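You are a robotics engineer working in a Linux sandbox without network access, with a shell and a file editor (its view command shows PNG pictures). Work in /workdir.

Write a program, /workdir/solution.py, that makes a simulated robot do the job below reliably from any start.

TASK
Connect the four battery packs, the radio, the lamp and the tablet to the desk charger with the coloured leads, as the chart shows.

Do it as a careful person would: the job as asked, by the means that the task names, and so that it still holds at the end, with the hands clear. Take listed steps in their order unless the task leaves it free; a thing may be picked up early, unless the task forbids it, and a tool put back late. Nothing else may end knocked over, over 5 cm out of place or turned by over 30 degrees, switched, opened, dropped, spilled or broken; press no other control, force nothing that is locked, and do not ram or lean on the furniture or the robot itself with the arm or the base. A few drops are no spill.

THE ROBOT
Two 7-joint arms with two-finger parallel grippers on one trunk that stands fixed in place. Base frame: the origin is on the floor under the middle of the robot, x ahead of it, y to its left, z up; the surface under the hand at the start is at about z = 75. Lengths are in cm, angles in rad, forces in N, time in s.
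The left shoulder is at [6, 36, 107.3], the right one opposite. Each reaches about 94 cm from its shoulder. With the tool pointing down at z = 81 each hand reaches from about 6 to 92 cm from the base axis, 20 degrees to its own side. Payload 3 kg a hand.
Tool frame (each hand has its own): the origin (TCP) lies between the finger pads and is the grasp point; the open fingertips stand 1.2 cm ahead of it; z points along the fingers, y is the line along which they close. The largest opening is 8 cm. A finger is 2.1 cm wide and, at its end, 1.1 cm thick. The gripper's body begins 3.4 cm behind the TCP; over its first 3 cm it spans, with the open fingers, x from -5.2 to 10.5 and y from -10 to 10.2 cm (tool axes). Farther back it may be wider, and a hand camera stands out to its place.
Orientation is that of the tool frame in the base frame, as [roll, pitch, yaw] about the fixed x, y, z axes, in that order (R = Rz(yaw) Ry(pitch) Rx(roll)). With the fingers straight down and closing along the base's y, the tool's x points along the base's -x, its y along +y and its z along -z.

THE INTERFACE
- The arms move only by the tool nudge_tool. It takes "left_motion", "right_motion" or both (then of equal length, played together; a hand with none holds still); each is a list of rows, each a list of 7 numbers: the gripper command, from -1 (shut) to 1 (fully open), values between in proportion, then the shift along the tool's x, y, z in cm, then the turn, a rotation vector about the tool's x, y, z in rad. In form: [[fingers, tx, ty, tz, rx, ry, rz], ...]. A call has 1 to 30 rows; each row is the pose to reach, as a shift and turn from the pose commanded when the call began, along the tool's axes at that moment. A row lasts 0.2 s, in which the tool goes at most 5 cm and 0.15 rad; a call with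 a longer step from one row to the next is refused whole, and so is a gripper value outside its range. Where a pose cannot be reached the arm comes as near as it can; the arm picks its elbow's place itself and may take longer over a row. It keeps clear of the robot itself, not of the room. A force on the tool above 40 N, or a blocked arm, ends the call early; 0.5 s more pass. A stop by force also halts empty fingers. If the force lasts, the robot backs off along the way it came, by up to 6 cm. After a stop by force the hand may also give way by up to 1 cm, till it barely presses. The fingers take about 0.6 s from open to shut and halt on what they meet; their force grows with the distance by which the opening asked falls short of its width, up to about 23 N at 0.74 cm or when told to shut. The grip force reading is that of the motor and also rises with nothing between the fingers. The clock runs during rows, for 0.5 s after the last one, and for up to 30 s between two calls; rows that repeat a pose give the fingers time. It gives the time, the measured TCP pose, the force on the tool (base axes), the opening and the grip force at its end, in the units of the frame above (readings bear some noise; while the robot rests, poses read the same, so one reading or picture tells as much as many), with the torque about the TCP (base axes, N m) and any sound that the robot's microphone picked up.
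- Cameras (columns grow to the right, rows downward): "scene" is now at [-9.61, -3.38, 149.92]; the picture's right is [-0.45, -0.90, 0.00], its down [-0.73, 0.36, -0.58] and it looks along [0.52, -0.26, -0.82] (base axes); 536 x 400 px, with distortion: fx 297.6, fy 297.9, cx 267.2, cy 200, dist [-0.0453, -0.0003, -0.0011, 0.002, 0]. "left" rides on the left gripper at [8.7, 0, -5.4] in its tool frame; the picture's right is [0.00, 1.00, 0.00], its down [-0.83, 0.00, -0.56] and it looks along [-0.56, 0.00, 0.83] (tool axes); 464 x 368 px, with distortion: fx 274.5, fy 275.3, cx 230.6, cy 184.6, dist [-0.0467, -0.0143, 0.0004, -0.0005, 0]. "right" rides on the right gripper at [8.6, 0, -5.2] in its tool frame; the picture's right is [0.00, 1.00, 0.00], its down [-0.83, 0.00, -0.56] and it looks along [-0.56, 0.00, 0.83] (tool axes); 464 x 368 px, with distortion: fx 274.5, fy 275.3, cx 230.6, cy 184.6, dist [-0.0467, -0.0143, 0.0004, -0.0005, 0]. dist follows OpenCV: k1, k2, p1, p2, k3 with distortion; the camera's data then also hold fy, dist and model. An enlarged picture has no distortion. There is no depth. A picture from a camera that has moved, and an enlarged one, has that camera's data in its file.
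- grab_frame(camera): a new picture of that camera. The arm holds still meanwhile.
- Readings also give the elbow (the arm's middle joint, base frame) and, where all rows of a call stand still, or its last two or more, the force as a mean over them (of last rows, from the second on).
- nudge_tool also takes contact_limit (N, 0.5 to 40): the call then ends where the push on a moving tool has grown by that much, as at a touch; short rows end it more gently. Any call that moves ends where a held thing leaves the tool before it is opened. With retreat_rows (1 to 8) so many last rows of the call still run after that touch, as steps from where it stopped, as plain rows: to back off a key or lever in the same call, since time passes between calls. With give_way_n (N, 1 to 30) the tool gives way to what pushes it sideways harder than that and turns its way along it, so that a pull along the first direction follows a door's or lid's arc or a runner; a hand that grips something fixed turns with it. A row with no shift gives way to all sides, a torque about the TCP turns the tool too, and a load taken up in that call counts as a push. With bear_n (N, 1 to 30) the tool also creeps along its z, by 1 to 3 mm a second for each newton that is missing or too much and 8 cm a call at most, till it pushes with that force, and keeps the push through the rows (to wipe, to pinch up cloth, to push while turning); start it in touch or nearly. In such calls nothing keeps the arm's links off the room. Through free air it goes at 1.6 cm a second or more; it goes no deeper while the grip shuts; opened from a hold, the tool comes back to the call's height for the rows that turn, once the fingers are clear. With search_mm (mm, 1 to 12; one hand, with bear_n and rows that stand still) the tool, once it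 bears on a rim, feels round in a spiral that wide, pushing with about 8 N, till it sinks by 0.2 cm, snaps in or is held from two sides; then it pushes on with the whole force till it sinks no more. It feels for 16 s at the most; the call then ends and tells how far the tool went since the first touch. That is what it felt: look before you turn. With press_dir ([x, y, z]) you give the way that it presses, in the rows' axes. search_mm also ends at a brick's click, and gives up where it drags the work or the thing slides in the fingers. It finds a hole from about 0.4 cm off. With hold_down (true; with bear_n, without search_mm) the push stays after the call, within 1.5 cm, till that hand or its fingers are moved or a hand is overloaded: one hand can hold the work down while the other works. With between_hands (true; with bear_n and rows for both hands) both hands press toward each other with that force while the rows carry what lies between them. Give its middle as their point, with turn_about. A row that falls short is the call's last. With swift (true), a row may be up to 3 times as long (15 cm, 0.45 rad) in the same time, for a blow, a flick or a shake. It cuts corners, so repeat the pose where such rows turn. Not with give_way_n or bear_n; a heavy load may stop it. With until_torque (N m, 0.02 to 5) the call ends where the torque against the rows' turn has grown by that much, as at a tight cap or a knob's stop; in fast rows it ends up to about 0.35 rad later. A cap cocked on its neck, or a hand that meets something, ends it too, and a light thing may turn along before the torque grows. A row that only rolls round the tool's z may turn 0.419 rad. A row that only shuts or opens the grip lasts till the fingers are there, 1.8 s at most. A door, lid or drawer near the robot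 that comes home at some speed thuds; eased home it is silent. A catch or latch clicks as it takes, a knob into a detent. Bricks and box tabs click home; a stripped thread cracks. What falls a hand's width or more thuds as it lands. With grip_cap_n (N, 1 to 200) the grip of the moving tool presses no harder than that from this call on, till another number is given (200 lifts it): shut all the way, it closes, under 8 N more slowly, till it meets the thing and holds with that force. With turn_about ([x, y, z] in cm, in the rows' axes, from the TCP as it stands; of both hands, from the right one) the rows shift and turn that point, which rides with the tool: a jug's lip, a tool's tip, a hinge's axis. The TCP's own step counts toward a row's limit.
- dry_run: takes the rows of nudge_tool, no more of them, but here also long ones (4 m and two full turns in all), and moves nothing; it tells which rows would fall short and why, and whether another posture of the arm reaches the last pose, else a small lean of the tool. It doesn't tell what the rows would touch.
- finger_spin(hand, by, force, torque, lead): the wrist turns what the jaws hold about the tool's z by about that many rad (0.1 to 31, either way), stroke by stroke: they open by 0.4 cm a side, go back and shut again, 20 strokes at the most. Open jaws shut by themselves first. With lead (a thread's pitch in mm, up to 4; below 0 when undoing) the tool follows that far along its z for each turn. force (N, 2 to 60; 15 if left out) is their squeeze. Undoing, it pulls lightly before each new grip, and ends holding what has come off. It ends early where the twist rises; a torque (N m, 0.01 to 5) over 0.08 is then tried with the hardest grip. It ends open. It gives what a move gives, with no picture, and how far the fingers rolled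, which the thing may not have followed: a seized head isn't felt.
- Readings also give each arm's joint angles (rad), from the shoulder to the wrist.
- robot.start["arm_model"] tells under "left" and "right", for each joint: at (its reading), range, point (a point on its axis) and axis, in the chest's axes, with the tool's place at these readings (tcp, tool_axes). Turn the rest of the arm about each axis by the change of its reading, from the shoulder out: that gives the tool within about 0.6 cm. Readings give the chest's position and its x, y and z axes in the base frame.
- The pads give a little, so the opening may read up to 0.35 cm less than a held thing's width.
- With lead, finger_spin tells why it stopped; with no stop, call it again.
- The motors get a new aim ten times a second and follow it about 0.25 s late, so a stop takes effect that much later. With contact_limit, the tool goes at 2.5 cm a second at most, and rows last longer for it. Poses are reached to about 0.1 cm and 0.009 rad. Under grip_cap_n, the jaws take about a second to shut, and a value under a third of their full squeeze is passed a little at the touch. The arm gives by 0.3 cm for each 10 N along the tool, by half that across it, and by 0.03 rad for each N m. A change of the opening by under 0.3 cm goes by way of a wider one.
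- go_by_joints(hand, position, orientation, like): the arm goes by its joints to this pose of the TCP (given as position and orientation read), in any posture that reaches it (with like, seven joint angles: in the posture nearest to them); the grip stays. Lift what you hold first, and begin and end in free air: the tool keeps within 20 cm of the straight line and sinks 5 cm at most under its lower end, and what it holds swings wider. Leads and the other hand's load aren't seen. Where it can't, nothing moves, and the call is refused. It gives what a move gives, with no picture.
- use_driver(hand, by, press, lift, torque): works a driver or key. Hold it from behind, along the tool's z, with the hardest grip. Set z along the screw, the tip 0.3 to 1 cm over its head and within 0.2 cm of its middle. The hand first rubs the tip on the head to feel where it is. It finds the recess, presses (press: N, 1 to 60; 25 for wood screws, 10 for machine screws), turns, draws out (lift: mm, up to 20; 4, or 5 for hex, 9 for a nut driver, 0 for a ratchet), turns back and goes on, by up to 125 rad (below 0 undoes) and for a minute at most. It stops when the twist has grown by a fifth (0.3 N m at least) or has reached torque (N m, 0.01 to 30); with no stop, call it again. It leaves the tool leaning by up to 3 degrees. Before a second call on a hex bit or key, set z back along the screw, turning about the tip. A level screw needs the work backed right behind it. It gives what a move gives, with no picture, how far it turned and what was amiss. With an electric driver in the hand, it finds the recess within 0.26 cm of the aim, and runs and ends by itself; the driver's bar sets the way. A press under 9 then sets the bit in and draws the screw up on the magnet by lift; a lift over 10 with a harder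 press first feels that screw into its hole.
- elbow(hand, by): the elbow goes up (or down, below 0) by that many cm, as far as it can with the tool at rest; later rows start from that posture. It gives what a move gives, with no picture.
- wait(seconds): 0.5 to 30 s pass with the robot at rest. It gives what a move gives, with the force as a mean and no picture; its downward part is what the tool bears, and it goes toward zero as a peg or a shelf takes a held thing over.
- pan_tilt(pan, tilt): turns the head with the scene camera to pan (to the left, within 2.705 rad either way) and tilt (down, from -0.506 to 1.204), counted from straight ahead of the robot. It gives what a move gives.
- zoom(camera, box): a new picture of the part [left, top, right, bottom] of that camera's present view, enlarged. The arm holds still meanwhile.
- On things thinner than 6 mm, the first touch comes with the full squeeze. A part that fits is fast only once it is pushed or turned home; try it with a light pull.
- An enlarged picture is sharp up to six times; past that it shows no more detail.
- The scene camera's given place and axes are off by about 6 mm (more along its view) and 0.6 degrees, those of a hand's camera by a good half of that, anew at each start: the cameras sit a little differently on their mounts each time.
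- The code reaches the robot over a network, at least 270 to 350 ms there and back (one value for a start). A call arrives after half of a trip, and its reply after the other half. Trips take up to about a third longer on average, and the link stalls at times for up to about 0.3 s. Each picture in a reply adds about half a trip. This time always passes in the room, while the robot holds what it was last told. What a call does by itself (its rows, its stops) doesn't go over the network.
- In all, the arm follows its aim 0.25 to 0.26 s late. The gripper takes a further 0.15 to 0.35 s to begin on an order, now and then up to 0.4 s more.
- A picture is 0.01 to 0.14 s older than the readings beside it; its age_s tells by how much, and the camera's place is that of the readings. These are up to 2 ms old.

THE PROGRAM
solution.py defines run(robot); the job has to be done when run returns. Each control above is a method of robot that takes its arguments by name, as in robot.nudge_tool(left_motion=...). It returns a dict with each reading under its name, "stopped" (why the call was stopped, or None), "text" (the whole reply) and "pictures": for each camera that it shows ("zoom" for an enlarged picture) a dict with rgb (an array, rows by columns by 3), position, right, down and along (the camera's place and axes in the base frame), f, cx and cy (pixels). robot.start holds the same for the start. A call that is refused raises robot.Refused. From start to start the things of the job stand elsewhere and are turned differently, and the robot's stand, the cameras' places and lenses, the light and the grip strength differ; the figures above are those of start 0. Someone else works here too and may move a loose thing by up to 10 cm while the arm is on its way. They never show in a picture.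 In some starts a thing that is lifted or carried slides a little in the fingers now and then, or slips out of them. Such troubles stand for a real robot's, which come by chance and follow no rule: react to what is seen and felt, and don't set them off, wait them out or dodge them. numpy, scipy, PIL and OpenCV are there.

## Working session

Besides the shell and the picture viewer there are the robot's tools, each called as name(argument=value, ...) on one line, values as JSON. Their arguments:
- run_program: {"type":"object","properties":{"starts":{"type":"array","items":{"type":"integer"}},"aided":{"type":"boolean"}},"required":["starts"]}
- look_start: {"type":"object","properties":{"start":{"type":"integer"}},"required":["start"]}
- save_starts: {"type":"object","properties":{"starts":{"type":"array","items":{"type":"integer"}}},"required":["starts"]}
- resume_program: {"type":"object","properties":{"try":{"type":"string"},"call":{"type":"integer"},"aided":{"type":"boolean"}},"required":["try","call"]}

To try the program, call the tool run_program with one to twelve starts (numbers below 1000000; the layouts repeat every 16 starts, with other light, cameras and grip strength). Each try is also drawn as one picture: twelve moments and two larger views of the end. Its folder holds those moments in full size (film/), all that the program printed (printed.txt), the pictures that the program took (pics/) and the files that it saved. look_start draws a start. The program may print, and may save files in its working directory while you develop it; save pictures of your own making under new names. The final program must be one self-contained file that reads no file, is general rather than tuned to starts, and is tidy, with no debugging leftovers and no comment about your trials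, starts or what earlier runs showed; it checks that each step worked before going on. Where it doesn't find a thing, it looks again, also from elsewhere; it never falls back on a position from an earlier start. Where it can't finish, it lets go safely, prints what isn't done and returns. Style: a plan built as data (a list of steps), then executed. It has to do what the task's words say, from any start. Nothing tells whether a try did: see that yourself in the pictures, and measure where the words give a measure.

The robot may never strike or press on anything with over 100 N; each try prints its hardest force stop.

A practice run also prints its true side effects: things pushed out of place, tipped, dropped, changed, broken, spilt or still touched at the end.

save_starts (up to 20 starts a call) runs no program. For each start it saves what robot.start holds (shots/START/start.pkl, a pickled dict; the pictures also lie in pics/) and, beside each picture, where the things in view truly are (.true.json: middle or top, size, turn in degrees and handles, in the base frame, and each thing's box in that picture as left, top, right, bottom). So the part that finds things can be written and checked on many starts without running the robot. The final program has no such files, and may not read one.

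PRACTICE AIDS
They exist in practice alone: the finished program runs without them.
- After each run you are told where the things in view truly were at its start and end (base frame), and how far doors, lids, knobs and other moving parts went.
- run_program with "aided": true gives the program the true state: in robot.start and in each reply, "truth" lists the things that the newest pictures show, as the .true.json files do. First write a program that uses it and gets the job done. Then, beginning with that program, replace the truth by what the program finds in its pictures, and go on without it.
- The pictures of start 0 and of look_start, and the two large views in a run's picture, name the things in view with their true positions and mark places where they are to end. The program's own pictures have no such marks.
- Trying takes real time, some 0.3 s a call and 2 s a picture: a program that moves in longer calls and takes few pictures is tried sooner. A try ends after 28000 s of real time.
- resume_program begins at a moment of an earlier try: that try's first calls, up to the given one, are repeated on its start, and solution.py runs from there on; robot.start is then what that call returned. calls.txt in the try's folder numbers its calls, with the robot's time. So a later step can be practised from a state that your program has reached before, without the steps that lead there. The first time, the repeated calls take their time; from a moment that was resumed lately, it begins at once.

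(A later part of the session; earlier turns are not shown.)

```bash
cd /workdir && ls && wc -l src/*.py && ls runs | tail -10
```

```text
build.py
dev.py
e1.py
ed.py
exp
kin.py
lg.sh
lib0.py
lq.sh
m.png
mont.py
ov.py
pics
runs
sh.py
shots
sock.py
solution.py
src
src_023
src_old
src_v1
st.py
start0
t1.py
t10.py
t11.py
t12.py
t13.py
t14.py
t15.py
t16.py
t17.py
t18.py
t19.py
t2.py
t20.py
t21.py
t22.py
t23.py
t3.py
t4.py
t5.py
t6.py
t7.py
t8.py
t9.py
tri.py
view
xp1.py
xp2.py
xp3.py
xp4.py
xp_base.py
   34 src/00_head.py
   14 src/02_const.py
   51 src/04_poses.py
   90 src/05_arm.py
  105 src/06_hand.py
   81 src/10_view.py
   22 src/15_colours.py
   47 src/20_sockets.py
  128 src/25_survey.py
  191 src/30_plugs.py
  187 src/40_desk.py
  169 src/45_grasp.py
  485 src/50_job.py
  102 src/60_plan.py
 1706 total
023_start27
023_start28
023_start29
023_start31
024_start33
024_start35
024_start40
024_start41
024_start43
024_start47
```

```bash
cd /workdir && cat src/00_head.py src/02_const.py src/04_poses.py src/05_arm.py src/06_hand.py
```

```text
"""Connects the packs, the radio, the lamp and the tablet to the desk charger, as the chart shows.

The right hand's camera finds the sockets, reads the chart and finds the plugs. The plan is a list of
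steps, one for each plug. Lengths are in cm, angles in rad, and places are in the base frame.
"""

import contextlib
import functools
import itertools
import re
from collections import namedtuple

import cv2
import numpy as np
from scipy import ndimage
from scipy.optimize import least_squares
from scipy.spatial.transform import Rotation
import pickle, time, traceback, sys  #DBG
np.set_printoptions(precision=2, suppress=True, linewidth=200)  #DBG
PICS = []; LIMIT = 2200  #DBG
def log(*a):  #DBG
    with open("log.txt", "a") as f: print(*a, file=f)  #DBG
def keep(name, thing):  #DBG
    with open(name + ".pkl", "wb") as f: pickle.dump(thing, f)  #DBG
def log_picture(v):  #DBG
    PICS.append(({k: x for k, x in v.picture.items() if k != "rgb"}, v.mount, v.hidden)); keep("pics", PICS)  #DBG
    log("    PIC", len(PICS) - 1, traceback.extract_stack()[-3].name)  #DBG
def log_move(h, options):  #DBG
    r = h.reply; s = h.side; h.calls = getattr(h, "calls", 0) + 1  #DBG
    who = [f.name for f in traceback.extract_stack()[:-2] if f.name not in ("move", "shift", "play", "follow", "travel", "<genexpr>", "grip")][-1]  #DBG
    if r["time_s"] > LIMIT: log("ABORT"); raise SystemExit  #DBG
    extra = [l[:200] for l in r["text"].split("\n") if not l.startswith(("left_", "right_", "chest", "head ", "head_", "time_s", "stopped in", "stops so")) and "allow a turn" not in l]  #DBG
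    e = Rotation.from_matrix(h.rotation @ np.diag([-1., 1, -1])).as_euler("ZXY") * [1, -1, -1]  #DBG
    log(f"    {r['time_s']:.0f}s {who}", h.position, e, "err", h.position - h.aim[0], "F", h.force.round(1).tolist(), "w", h.width, "q", np.round(r[s + "_joint angles"], 1).tolist(), (r["stopped"] or "")[:110], extra or "")  #DBG
PORTS = ("port 1", "port 2", "port 3", "port 4", "port A", "port B", "port C")
DEVICES = ("pack 1", "pack 2", "pack 3", "pack 4", "radio", "lamp", "tablet")
PLUG_FOR = {**dict.fromkeys(PORTS[:4] + DEVICES[:4], "round"),
            **dict.fromkeys(PORTS[4:], "flat"), **dict.fromkeys(DEVICES[4:], "small")}
TABLE = 75.0
FORWARD, LEFT, UP = np.eye(3)


class Trouble(Exception):
    """Something didn't work out as it should."""


class Awkward(Trouble):
    """The arm has no safe way to a pose."""
# ---------------------------------------------------------------- poses

CAMERA_IN_TOOL = np.array([8.65, 0.0, -5.3])
CAMERA_AXES_IN_TOOL = np.array([[0, 1, 0], [-0.827, 0, -0.5625], [-0.5625, 0, 0.827]]).T
PAD_HALF_WIDTH, PAD_REACH, FINGER_THICKNESS = 1.05, 1.2, 1.2


def grid(xs, ys, zs):
    """All points with these coordinates; an argument that is a single number gives no axis."""
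    return np.squeeze(np.stack(np.meshgrid(xs, ys, zs, indexing="ij"), -1))


def turning(axis, angle):
    """The rotation matrices for these angles about a coordinate axis."""
    matrix = np.zeros(np.shape(angle) + (3, 3))
    first, second = (axis + 1) % 3, (axis + 2) % 3
    matrix[..., axis, axis] = 1
    matrix[..., first, first] = matrix[..., second, second] = np.cos(angle)
    matrix[..., second, first], matrix[..., first, second] = np.sin(angle), -np.sin(angle)
    return matrix


def attitude(yaw=0.0, pitch=0.0, roll=0.0):
    """Fingers down, pointing forward by `pitch` and to the right by `roll`, the camera facing `yaw`."""
    return turning(2, yaw) @ turning(0, -roll) @ turning(1, np.pi - pitch)


def heading(yaw):
    return np.stack([np.cos(yaw), np.sin(yaw), np.zeros_like(yaw)], -1)


def angle_between(first, second):
    return Rotation.from_matrix(first.T @ second).magnitude()


def poses_along(start, waypoints, step):
    """Poses on straight lines through waypoints, each a position or a (position, rotation) pair."""
    poses = [start]
    for waypoint in waypoints:
        origin, axes = poses[-1]
        end, rotation = waypoint if isinstance(waypoint, tuple) else (waypoint, axes)
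        shift, turn = np.asarray(end, float) - origin, Rotation.from_matrix(axes.T @ rotation).as_rotvec()
        count = int(max(1, np.ceil(np.linalg.norm(shift) / step), np.ceil(np.linalg.norm(turn) / 0.1)))
        poses += [(origin + shift * k, axes @ Rotation.from_rotvec(turn * k).as_matrix())
                  for k in np.arange(1, count + 1) / count]
    return poses[1:]


def pose_to_see(target, distance, rotation):
    """The hand's pose from which its camera has the target in the picture's middle."""
    return target - rotation @ (CAMERA_IN_TOOL + distance * CAMERA_AXES_IN_TOOL[:, 2]), rotation
# ---------------------------------------------------------------- arm

JOINT_MARGINS = np.array([0.6, 0.5, 0.6, 0.2, 0.45, 0.35, 0.45])
EASY_POSTURE, WRIST = np.array([0.8, 0.3, -0.8, 2.3, 0.4, 0.8, -0.3]), 5
SWING_STEP, SWING_STEPS = 0.15, 24


class Arm:
    """Foresees the arm's postures, many at once; like the robot, it moves the joints as little as it can."""

    def __init__(self, start, side):
        model, chest = start["arm_model"][side], np.array(start["chest axes"], float)
        self.zero, self.ends = np.array(model["at"], float), np.array(model["range"], float)
        self.points = np.array([*model["point"], model["tcp"]], float) @ chest + start["chest position"]
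        self.axes, self.tool = np.array(model["axis"], float) @ chest, (np.array(model["tool_axes"], float) @ chest).T
        self.ends[WRIST, 0] = 0.0  # the hand would flip over if the wrist passed through straight
        self.wall = -np.inf

    def frames(self, postures):
        """The joints' points and axes, and the tool's position and rotation."""
        point, rotation = np.tile(self.points[0], (len(postures), 1)), np.tile(np.eye(3), (len(postures), 1, 1))
        points, axes = [], []
        for link, axis, angle in zip(np.diff(self.points, axis=0), self.axes, (postures - self.zero).T[..., None, None]):
            points.append(point)
            axes.append(rotation @ axis)
            cross = np.cross(np.eye(3), axis)
            rotation = rotation @ (np.eye(3) + np.sin(angle) * cross + (1 - np.cos(angle)) * cross @ cross)
            point = point + rotation @ link
        return np.stack(points, 1), np.stack(axes, 1), point, rotation @ self.tool

    def toward(self, postures, position, rotation, drift=0.0):
        """One step of the joints toward a pose; `drift` is followed as far as it leaves the tool at rest."""
        points, axes, tool, tool_axes = self.frames(postures)
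        rates = np.concatenate([np.cross(axes, tool[:, None] - points) / 30, axes], -1)
        error = np.c_[(position - tool) / 30, np.cross(tool_axes, rotation, axis=-2).sum(-1) / 2]
        error -= ((drift + np.zeros_like(postures))[:, None] @ rates)[:, 0]
        step = rates @ np.linalg.solve(rates.transpose(0, 2, 1) @ rates + 1e-5 * np.eye(6), error[..., None])
        return postures + drift + np.clip(step[..., 0], -0.5, 0.5)

    def track(self, postures, poses):
        """The postures along the poses."""
        way = []
        for pose in poses:
            postures = self.toward(self.toward(postures, *pose), *pose)
            way.append(postures)
        return np.array(way)

    def slack(self, postures):
        """1 or more for a posture well clear of the wall, the trunk and the joints' ends, 0 where it meets one."""
        flat = postures.reshape(-1, 7)
        points, axes = self.frames(flat)[:2]
        wrist = points[:, 5] + np.multiply.outer((-1, 7), axes[:, 5])
        return np.min([(points[:, 3, 1] - 6 * np.abs(axes[:, 3, 1]) - 7 - self.wall) / 6,
                       (wrist[..., 1].min(0) - 7 - self.wall) / 3,
                       (np.linalg.norm((wrist - points[:, 0])[..., :2], axis=-1).min(0) - 21) / 5,
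                       (np.minimum(flat - self.ends[:, 0], self.ends[:, 1] - flat) / JOINT_MARGINS).min(1)],
                      0).reshape(postures.shape[:-1])

    def swings(self, posture):
        """The postures with the same pose of the tool, in a row with this one in its middle."""
        points, axes, tool, tool_axes = self.frames(posture[None])
        free = np.linalg.svd(np.c_[np.cross(axes[0], tool - points[0]), axes[0]])[0][:, -1]
        rows, drift = [np.array([posture, posture])], np.array([-free, free])
        for _ in range(SWING_STEPS):
            drift = SWING_STEP * drift / np.linalg.norm(drift, axis=1, keepdims=True)
            rows.append(self.toward(self.toward(rows[-1], tool, tool_axes, drift), tool, tool_axes))
            drift = rows[-1] - rows[-2]
        rows = np.array(rows)
        return np.r_[rows[:0:-1, 0], rows[:, 1]]

    def best_swing(self, posture, poses):
        """The postures by which to swing the elbow before going through the poses, and the least slack on the way."""
        slack = self.slack(self.track(posture[None], poses)).min()
        if slack > 1:
            return [], slack
        row = self.swings(posture)
        there = self.slack(row)
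        there = np.where(there >= min(0.5, there[SWING_STEPS] - 0.05), np.inf, there - 0.5)
        there = np.r_[np.minimum.accumulate(there[SWING_STEPS::-1])[:0:-1], np.minimum.accumulate(there[SWING_STEPS:])]
        slack = np.minimum(there, ndimage.minimum_filter(self.slack(self.track(row, poses)).min(0), 3))
        steps = np.arange(len(row)) - SWING_STEPS
        best = np.argmax(np.minimum(slack, 1.3) - 0.012 * np.abs(steps) + 0.1 * (steps == 0))
        count = int(np.ceil(abs(steps[best]) / 3))
        return row[np.linspace(SWING_STEPS, best, count + 1)[1:].round().astype(int)], slack[best]

    def easy_posture(self, pose, near):
        """A posture with slack for this pose, not farther than need be from another one."""
        start = [part[0] for part in self.frames(EASY_POSTURE[None])[2:]]
        row = self.swings(self.track(EASY_POSTURE[None], poses_along(start, [pose], 3.0))[-1, 0])
        return row[np.argmax(np.minimum(self.slack(row), 1) - 0.1 * np.linalg.norm(row - near, axis=1))]
# ---------------------------------------------------------------- hand

class Hand:
    """One arm, moved by poses in the base frame."""

    def __init__(self, robot, side):
        self.robot, self.side, self.arm = robot, side, Arm(robot.start, side)
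        self.mount = np.zeros(6)
        self.take(robot.start)
        self.aim = self.position, self.rotation
        self.opening = self.width if self.width > 2 else 0.0
        self.sounds = []

    def take(self, reply):
        self.reply = reply
        self.position = np.array(reply[self.side + "_position"], float)
        self.rotation = Rotation.from_euler("xyz", reply[self.side + "_orientation"]).as_matrix()
        self.width = reply[self.side + "_grip_width"]
        self.force = np.array(reply[self.side + "_contact_force"], float)
        self.joints = np.array(reply[self.side + "_joint angles"], float)

    def play(self, poses, **options):
        """One call through the given poses; true if it ran to its end."""
        start, axes = self.aim
        rows = [[min(1.0, self.opening / 4 - 1), *map(float, axes.T @ (position - start)),
                 *map(float, Rotation.from_matrix(axes.T @ rotation).as_rotvec())] for position, rotation in poses]
        self.take(self.robot.nudge_tool(**{self.side + "_motion": rows}, **options))
        self.sounds += re.findall(r"\w+", " ".join(re.findall(r"heard: (.*)", self.reply["text"])))
        self.aim = poses[-1]
        log_move(self, options)  #DBG
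        astray = np.linalg.norm(self.position - self.aim[0]) > 0.6 or angle_between(self.rotation, self.aim[1]) > 0.05
        if self.reply["stopped"] or astray or "search_mm" in options:
            self.aim = self.position, self.rotation
        return not (self.reply["stopped"] or astray)

    def follow(self, poses, opening=None, rest=1, **options):
        """Goes through the poses and stays at the last one for `rest` rows; true if it got there."""
        if opening is not None:
            self.opening = float(opening)
        poses = poses + poses[-1:] * rest
        self.sounds = []
        return all(self.play(poses[first:first + 30], **options) for first in range(0, len(poses), 30))

    def move(self, *waypoints, step=3.0, **options):
        return self.follow(poses_along(self.aim, waypoints, step), **options)

    def reach(self, clear, *waypoints, step=3.0, then=(), **options):
        """Moves to `clear` and on through the waypoints; at `clear` it swings the elbow if they, or `then`, call for it."""
        first = poses_along(self.aim, [clear], step)
        poses = poses_along(first[-1], waypoints, step)
        swing, slack = self.arm.best_swing(self.arm.track(self.joints[None], first)[-1, 0], poses + poses_along(poses[-1], then, 3.0))
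        if len(swing) or slack < 1: log("    swing", len(swing), round(float(slack), 2), poses[-1][0])  #DBG
        if slack < 0.2:
            raise Awkward("the arm can't get there clear of the wall and of itself")
        if len(swing):
            if not self.follow(first, **options):
                return False
            for posture in swing:
                self.go_by_joints(self.aim, posture)
            first = []
        return self.follow(first + poses, **options)

    def go_by_joints(self, pose, posture):
        try:
            self.take(self.robot.go_by_joints(hand=self.side, position=pose[0].tolist(), like=posture.tolist(),
                                              orientation=Rotation.from_matrix(pose[1]).as_euler("xyz").tolist()))
        except self.robot.Refused as refusal:
            raise Awkward(str(refusal)) from refusal
        log_move(self, {})  #DBG
        self.aim = (self.position, self.rotation) if self.reply["stopped"] else pose

    def shift(self, by, **options):
        return self.move(self.aim[0] + np.asarray(by, float), **options)

    def settle(self, **options):
        """Makes up for the little that the hand is off the pose it was sent to."""
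        goal, self.aim = self.aim, (self.position, self.rotation)
        return self.move(goal, rest=2, **options)

    def grip(self, opening):
        self.move(self.aim[0], opening=opening, rest=4)

    def fingers(self):
        """The corners of both pads and both fingers' shanks, in the base frame."""
        inner = self.width / 2
        pad = grid([-1.1, 1.1], [inner, inner + 1.45], [-1.3, 1.25]).reshape(-1, 3)
        shank = np.r_[grid([-1.1, 1.1], [inner + 0.5, inner + 1.5], 0).reshape(-1, 3),
                      grid([-1.3, 1.3], [inner + 0.5, inner + 4.2], -3.5).reshape(-1, 3)]
        return [self.position + (part * (1, side, 1)) @ self.rotation.T for part in (pad, shank) for side in (1, -1)]

    def picture(self, target=None, span=None):
        """A picture from the hand's camera: all of it, or enlarged to `span` cm around a target."""
        if target is None:
            picture = self.robot.grab_frame(camera=self.side)["pictures"][self.side]
        else:
            lens = self.robot.start["pictures"][self.side]
            size = np.array(lens["rgb"].shape[1::-1], float)
            seen = ((target - self.position) @ self.rotation - CAMERA_IN_TOOL) @ CAMERA_AXES_IN_TOOL
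            half = size / 2 * np.clip(span * lens["f"] / seen[2] / size[0], 1 / 6, 1)
            middle = np.clip(seen[:2] / seen[2] * lens["f"] + (lens["cx"], lens["cy"]), half, size - half)
            box = [int(edge) for edge in (*(middle - half), *(middle + half))]
            picture = self.robot.zoom(camera=self.side, box=box)["pictures"]["zoom"]
        view = View(picture, self.mount, self.fingers())
        log_picture(view)  #DBG
        return view
```

```bash
cd /workdir && cat src/10_view.py src/15_colours.py src/20_sockets.py src/25_survey.py
```

```text
# ---------------------------------------------------------------- pictures

class View:
    """A picture with its camera; `mount` corrects its given place and axes, `hidden` are hulls to ignore."""

    def __init__(self, picture, mount, hidden):
        self.picture, self.hidden = picture, hidden
        self.rgb = np.asarray(picture["rgb"], np.float32)
        self.focal = np.array([picture["f"], picture.get("fy", picture["f"])], float)
        self.centre = np.array([picture["cx"], picture["cy"]], float)
        dist = picture.get("dist")
        self.dist = np.zeros(5) if dist is None else np.asarray(dist, float)
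        self.set_mount(mount)

    def set_mount(self, mount):
        self.mount = mount  #DBG
        axes = np.array([self.picture[k] for k in ("right", "down", "along")], float).T
        self.position = np.asarray(self.picture["position"], float) + axes @ mount[:3]
        self.axes = axes @ Rotation.from_rotvec(mount[3:6]).as_matrix()

    def project(self, points):
        q = (np.asarray(points, float) - self.position) @ self.axes
        depth = np.maximum(q[..., 2], 0.5)
        x, y = q[..., 0] / depth, q[..., 1] / depth
        k1, k2, p1, p2, k3 = self.dist
        r2 = np.minimum(x * x + y * y, 1.6)
        gain = 1 + r2 * (k1 + r2 * (k2 + r2 * k3))
        xd = x * gain + 2 * p1 * x * y + p2 * (r2 + 2 * x * x)
        yd = y * gain + 2 * p2 * x * y + p1 * (r2 + 2 * y * y)
        return np.stack([xd, yd], -1) * self.focal + self.centre

    def rays(self, pixels):
        matrix = np.array([[self.focal[0], 0, self.centre[0]], [0, self.focal[1], self.centre[1]], [0, 0, 1]])
        xy = cv2.undistortPoints(np.asarray(pixels, float).reshape(-1, 1, 2), matrix, self.dist)[:, 0]
        return np.c_[xy, np.ones(len(xy))] @ self.axes.T

    def on_plane(self, pixels, axis, value):
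        """Where the pixels' rays meet the plane `coordinate[axis] == value`."""
        rays = self.rays(pixels)
        return self.position + rays * ((value - self.position[axis]) / rays[:, axis])[:, None]

    def sample(self, points, image=None):
        """The picture (or an image of its size) at a grid of points, and which of them are in it."""
        image = self.rgb if image is None else image
        uv = self.project(points).astype(np.float32)
        height, width = image.shape[:2]
        inside = (uv[..., 0] >= 0) & (uv[..., 0] <= width - 1) & (uv[..., 1] >= 0) & (uv[..., 1] <= height - 1)
        return cv2.remap(image, uv[..., 0], uv[..., 1], cv2.INTER_LINEAR, borderMode=cv2.BORDER_REPLICATE), inside

    def mask_of(self, hulls):
        mask = np.zeros(self.rgb.shape[:2], np.float32)
        for corners in hulls:
            if ((corners - self.position) @ self.axes[:, 2]).min() > 1:
                cv2.fillConvexPoly(mask, cv2.convexHull(self.project(corners).round().astype(np.int32)), 1.0)
        return mask

    def sort_colours(self, tint, table):
        """Works out the colour masks; `tint` is the table's colour in this camera, `table` are points on it."""
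        self.blocked = self.mask_of(self.hidden)
        shade, seen = self.sample(table)
        shade = shade[seen & (self.sample(table, self.blocked)[0] == 0)] / tint
        brightness = np.percentile(shade.min(-1), 70) if len(shade) > 20 else 0.7
        white = tint * np.clip(brightness, 0.3, 2.0)
        self.masks = colour_masks(cv2.GaussianBlur(self.rgb, (0, 0), 0.6), white)
        for mask in self.masks.values():
            mask *= 1 - self.blocked
        self.coloured = sum(self.masks[colour] for colour in HUES)
        return self

    def others(self, colour):
        """Where leads of another colour are; black ones are left out, as shadows look like them."""
        return np.minimum(self.coloured - (0 if colour == "black" else self.masks[colour]), 1)

    def covered(self, colour):
        """Where something of this colour may be hidden."""
        return np.maximum(self.others(colour), self.blocked)


def peaks(score, floor, size):
    rows, cols = np.nonzero((score == ndimage.maximum_filter(score, size)) & (score > floor))
    return sorted(zip(rows, cols), key=lambda at: -score[at])
# ---------------------------------------------------------------- colours

# hue, how far it may be off (degrees), full saturation
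HUES = {"red": (0, 11, 0.7), "orange": (22, 11, 0.7), "yellow": (45, 12, 0.7),
        "green": (127, 40, 0.48), "blue": (217, 18, 0.65), "purple": (254, 18, 0.45)}
COLOURS = (*HUES, "black")


def colour_masks(rgb, white):
    """For each lead colour, how much of each pixel (0 to 1) has it; `white` is the light background's colour."""
    red, green, blue = np.moveaxis(rgb / np.asarray(white, np.float32), -1, 0)
    warm, fresh = red - (green + blue) / 2, (green - blue) * 0.866
    value = np.maximum(np.maximum(red, green), blue)
    hue, chroma = np.degrees(np.arctan2(fresh, warm)), np.hypot(warm, fresh)
    saturation = chroma / (value + 0.05)
    masks = {}
    for colour, (middle, reach, full) in HUES.items():
        off = np.abs((hue - middle + 180) % 360 - 180)
        masks[colour] = (np.clip((saturation / full - 0.2) / 0.6, 0, 1) * np.clip((reach - off) / 4 + 0.5, 0, 1)
                         * np.clip((chroma - 0.05) / 0.05, 0, 1))
    masks["black"] = np.clip((0.52 - value) / 0.24, 0, 1) * np.clip((0.13 - chroma) / 0.05, 0, 1)
    return masks
# ---------------------------------------------------------------- sockets

SOCKET_OPENINGS = {"round": (0.62, 0.62), "flat": (1.32, 0.54), "small": (0.93, 0.37)}
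FACE_STEP = 0.025


def socket_filters(kind):
    """Averaging kernels for the four sides of a socket's light rim and three parts of its dark inside."""
    width, height = SOCKET_OPENINGS[kind]
    y, z = np.meshgrid(np.arange(-36, 37) * FACE_STEP, np.arange(-20, 21) * FACE_STEP, indexing="ij")
    if kind == "round":
        outside, sideways = np.hypot(y, z) - width / 2, np.abs(y) > np.abs(z)
    else:
        beyond_y, beyond_z = np.abs(y) - width / 2, np.abs(z) - height / 2
        outside, sideways = np.maximum(beyond_y, beyond_z), beyond_y > beyond_z
    rim, inside = (outside > 0.01) & (outside < 0.09), outside < -0.06
    third = (width - 0.12) / 6
    rims = [rim & sideways & (y > 0), rim & sideways & (y < 0), rim & ~sideways & (z > 0), rim & ~sideways & (z < 0)]
    insides = [inside & (y > third), inside & (y < -third), inside & (np.abs(y) <= third)]
    edge = np.exp(-((outside - 0.05) / 0.04) ** 2) - np.exp(-((outside + 0.05) / 0.04) ** 2)
    return [[(m / m.sum()).astype(np.float32) for m in part] for part in (rims, insides)] + [edge - edge.mean()]


def spot_sockets(view, face_x, y_range, z_range):
    """The sockets that one picture shows on the upright plane through the devices' faces."""
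    ys, zs = np.arange(*y_range, FACE_STEP), np.arange(*z_range, FACE_STEP)
    ys = ys[view.sample(grid(face_x, ys, zs[[0, -1]]))[1].any(1) & (np.abs(ys - view.position[1]) < 28)]
    if len(ys) < 100:
        return []
    face, seen = view.sample(grid(face_x, ys, zs))
    seen = ndimage.minimum_filter(seen, (73, 41), mode="constant")
    light = np.log(face.mean(-1) + 6)
    found = []
    for kind in SOCKET_OPENINGS:
        rims, insides, edge = socket_filters(kind)
        score = (np.min([cv2.filter2D(light, -1, k) for k in rims], 0)
                 - np.max([cv2.filter2D(light, -1, k) for k in insides], 0)) * seen
        sharp = cv2.filter2D(light, -1, edge.astype(np.float32))
        for i, j in peaks(score, 0.18, 25):
            near = sharp[i - 4:i + 5, j - 4:j + 5]
            di, dj = ndimage.center_of_mass(np.maximum(near - 0.8 * near.max(), 0) + 1e-9)
            point = np.array([face_x, ys[i] + (di - 4) * FACE_STEP, zs[j] + (dj - 4) * FACE_STEP])
            around = np.concatenate([face[i - 36:i - 30, j - 8:j + 9], face[i + 31:i + 37, j - 8:j + 9]])
            found.append({"kind": kind, "score": score[i, j], "point": point, "view": view,
                          "pixel": view.project(point), "face": np.median(around, (0, 1))})
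    found.sort(key=lambda s: -s["score"])
    return [s for n, s in enumerate(found) if all(np.linalg.norm(s["point"] - t["point"]) > 0.9 for t in found[:n])]
def group_sightings(sightings, scatter):
    """Sightings of one socket each, at most `scatter` apart, from left to right; all sockets lie at one height."""
    heights, scores = np.array([[s["point"][2], s["score"]] for s in sightings]).T
    row = max(heights, key=lambda z: scores[np.abs(heights - z) < 0.35].sum())
    groups = []
    for sighting in sorted(sightings, key=lambda s: -s["score"]):
        if abs(sighting["point"][2] - row) < 0.7:
            group = next((g for g in groups if abs(g[0]["point"][1] - sighting["point"][1]) < 1.3), None)
            if group is None:
                groups.append([sighting])
            elif group[0]["kind"] == sighting["kind"] and np.linalg.norm(group[0]["point"] - sighting["point"]) < scatter:
                group.append(sighting)
    return sorted((g for g in groups if len(g) > 1 and g[0]["score"] > 0.28), key=lambda g: -g[0]["point"][1])


def calibrate(groups, mount):
    """The camera's mount and the sockets' places that explain all sightings best."""
    by_view = {}
    for number, group in enumerate(groups):
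        for sighting in group:
            by_view.setdefault(sighting["view"], []).append((number, sighting["pixel"]))

    def misfit(unknowns):
        places = unknowns[6:].reshape(-1, 3)
        parts = [unknowns[:3] / 0.8, unknowns[3:6] / 0.012, (places[:, 0] - places[:, 0].mean()) / 0.1]
        for view, seen in by_view.items():
            view.set_mount(unknowns[:6])
            points, pixels = places[[n for n, _ in seen]], np.array([p for _, p in seen])
            distance = np.linalg.norm(points - view.position, axis=1)[:, None]
            parts.append(((view.project(points) - pixels) / view.focal * distance).ravel() / 0.02)
        return np.concatenate(parts)

    unknowns = np.r_[mount, np.ravel([np.mean([s["point"] for s in g], 0) for g in groups])]
    scale = np.r_[[0.1] * 3, [0.005] * 3, [0.1] * 3 * len(groups)]
    for loss in ("soft_l1", "cauchy"):
        fit = least_squares(misfit, unknowns, loss=loss, x_scale=scale)
        unknowns = fit.x
    log("calibrate", (unknowns[:6] * [1, 1, 1, 1000, 1000, 1000]), "sd", np.sqrt(np.diag(np.linalg.inv(fit.jac.T @ fit.jac)))[[0, 1, 2, 6, 7, 8]], "res", np.percentile(np.abs(misfit(unknowns)[6 + len(groups):]), [50, 90, 100]) * 0.02)  #DBG
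    misfit(unknowns)
    return unknowns[:6], unknowns[6:].reshape(-1, 3)


def name_sockets(groups, places):
    """Names by kind, order and the colour of the face around them; None unless all stand out clearly."""
    counts = {"pack": 4, "port": 4, "usb": 3, "radio": 1, "lamp": 1, "tablet": 1}
    found = {owner: [] for owner in counts}
    faces = [np.median([s["face"] for s in group], 0) for group in groups]
    for group, place, face in zip(groups, places, faces):
        if group[0]["kind"] == "round":
            owner = "pack" if face[2] > 1.5 * face[0] else "port"
        elif group[0]["kind"] == "flat":
            owner = "usb"
        elif face[0] > 1.6 * face[2]:
            owner = "radio"
        else:
            owner = "lamp" if face.mean() < 0.5 * np.max(np.mean(faces, 1)) else "tablet"
        found[owner].append((sum(s["score"] for s in group), place))
    log("sockets", {k: len(v) for k, v in found.items()}, [len(g) for g in groups], [round(float(g[0]["score"]), 2) for g in groups])  #DBG
    chosen = []
    for owner, count in counts.items():
        ranked = sorted(found[owner], key=lambda socket: -socket[0])
        if len(ranked) < count or len(ranked) > count and ranked[count][0] > 0.6 * ranked[count - 1][0]:
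            return None
        row = sorted((place for _, place in ranked[:count]), key=lambda place: -place[1])
        if count > 1 and np.ptp(np.diff(row, axis=0)[:, 1]) > 0.3:
            return None
        chosen += row
    return dict(zip(DEVICES[:4] + PORTS + DEVICES[4:], chosen))


def find_packs(view):
    """The middle of the blue battery packs' front edge, roughly; None if they aren't in the picture."""
    red, green, blue = np.moveaxis(view.rgb, -1, 0)
    mask = ((blue > 1.5 * red) & (blue > 1.3 * green) & (blue > 35)).astype(np.uint8)
    mask = cv2.morphologyEx(mask, cv2.MORPH_OPEN, np.ones((3, 3)))
    mask = cv2.morphologyEx(mask, cv2.MORPH_CLOSE, np.ones((9, 9)))
    count, labels, stats, _ = cv2.connectedComponentsWithStats(mask)
    for label in 1 + np.argsort(-stats[1:, cv2.CC_STAT_AREA])[:3]:
        rows, cols = np.nonzero(labels == label)
        points = view.on_plane(np.c_[cols, rows], 2, TABLE + 0.5)
        front = np.percentile(points[:, 0], 3)
        right, left = np.percentile(points[points[:, 0] < front + 2.5, 1], [3, 97])
        if 10 < left - right < 16 and rows.min() > 3:
            return np.array([front - 0.3, (left + right) / 2, TABLE])
    return None


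# ---------------------------------------------------------------- chart

def chart_row(masks, colours_at):
    """The seven colours of a row from left to right; black takes the place that the others leave."""
    order = sorted(colours_at, key=lambda colour: colours_at[colour][0])
    spots = np.array([colours_at[colour] for colour in order])
    gaps = np.diff(spots[:, 0])
    pitch = np.median(gaps)
    if np.ptp(spots[:, 1]) > 0.8 * pitch or gaps.min() < 0.7 * pitch or gaps.max() > 2.4 * pitch:
        return None
    free = np.nonzero(gaps > 1.5 * pitch)[0] + 1
    if len(free) == 0:
        darkness = ndimage.uniform_filter(masks["black"], int(pitch))
        first, last = ndimage.map_coordinates(darkness, (spots[[0, -1]] + [(-pitch, 0), (pitch, 0)]).T, order=0)
        free = [0] * int(first > 3 * last + 0.01) + [len(order)] * int(last > 3 * first + 0.01)
    return order[:free[0]] + ["black"] + order[free[0]:] if len(free) == 1 else None


def read_chart(view, middle):
    """{colour: (port, device)} from the chart, whose upper row is the ports and lower row the devices."""
    step = 0.1
    sheet, seen = view.sample(grid(middle[0], middle[1] + np.arange(28, -28, -step), middle[2] + np.arange(16, -12, -step)))
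    light = sheet[seen].mean(-1)
    masks = colour_masks(sheet * seen[..., None] + 255.0 * ~seen[..., None],
                         np.median(sheet[seen][light >= np.percentile(light, 70)], 0))
    upper, lower = {}, {}
    for colour in HUES:
        mask = masks[colour] > 0.35
        labels, count = ndimage.label(ndimage.binary_dilation(mask, iterations=12))
        if count == 0:
            return None
        across, down = np.nonzero(mask & (labels == 1 + np.argmax(ndimage.sum(mask, labels, range(1, count + 1)))))
        top, bottom = np.percentile(down, [0.5, 99.5])
        if (bottom - top) * step < 9:
            return None
        for row, chosen in ((upper, down < top + 2.3 / step), (lower, down > bottom - 3.2 / step)):
            row[colour] = np.array([np.percentile(at[chosen], [4, 96]).mean() for at in (across, down)])
    upper, lower = chart_row(masks, upper), chart_row(masks, lower)
    if upper is None or lower is None or set(upper[:4]) != set(lower[:4]):
        return None
    return {colour: (PORTS[upper.index(colour)], DEVICES[lower.index(colour)]) for colour in COLOURS}
```

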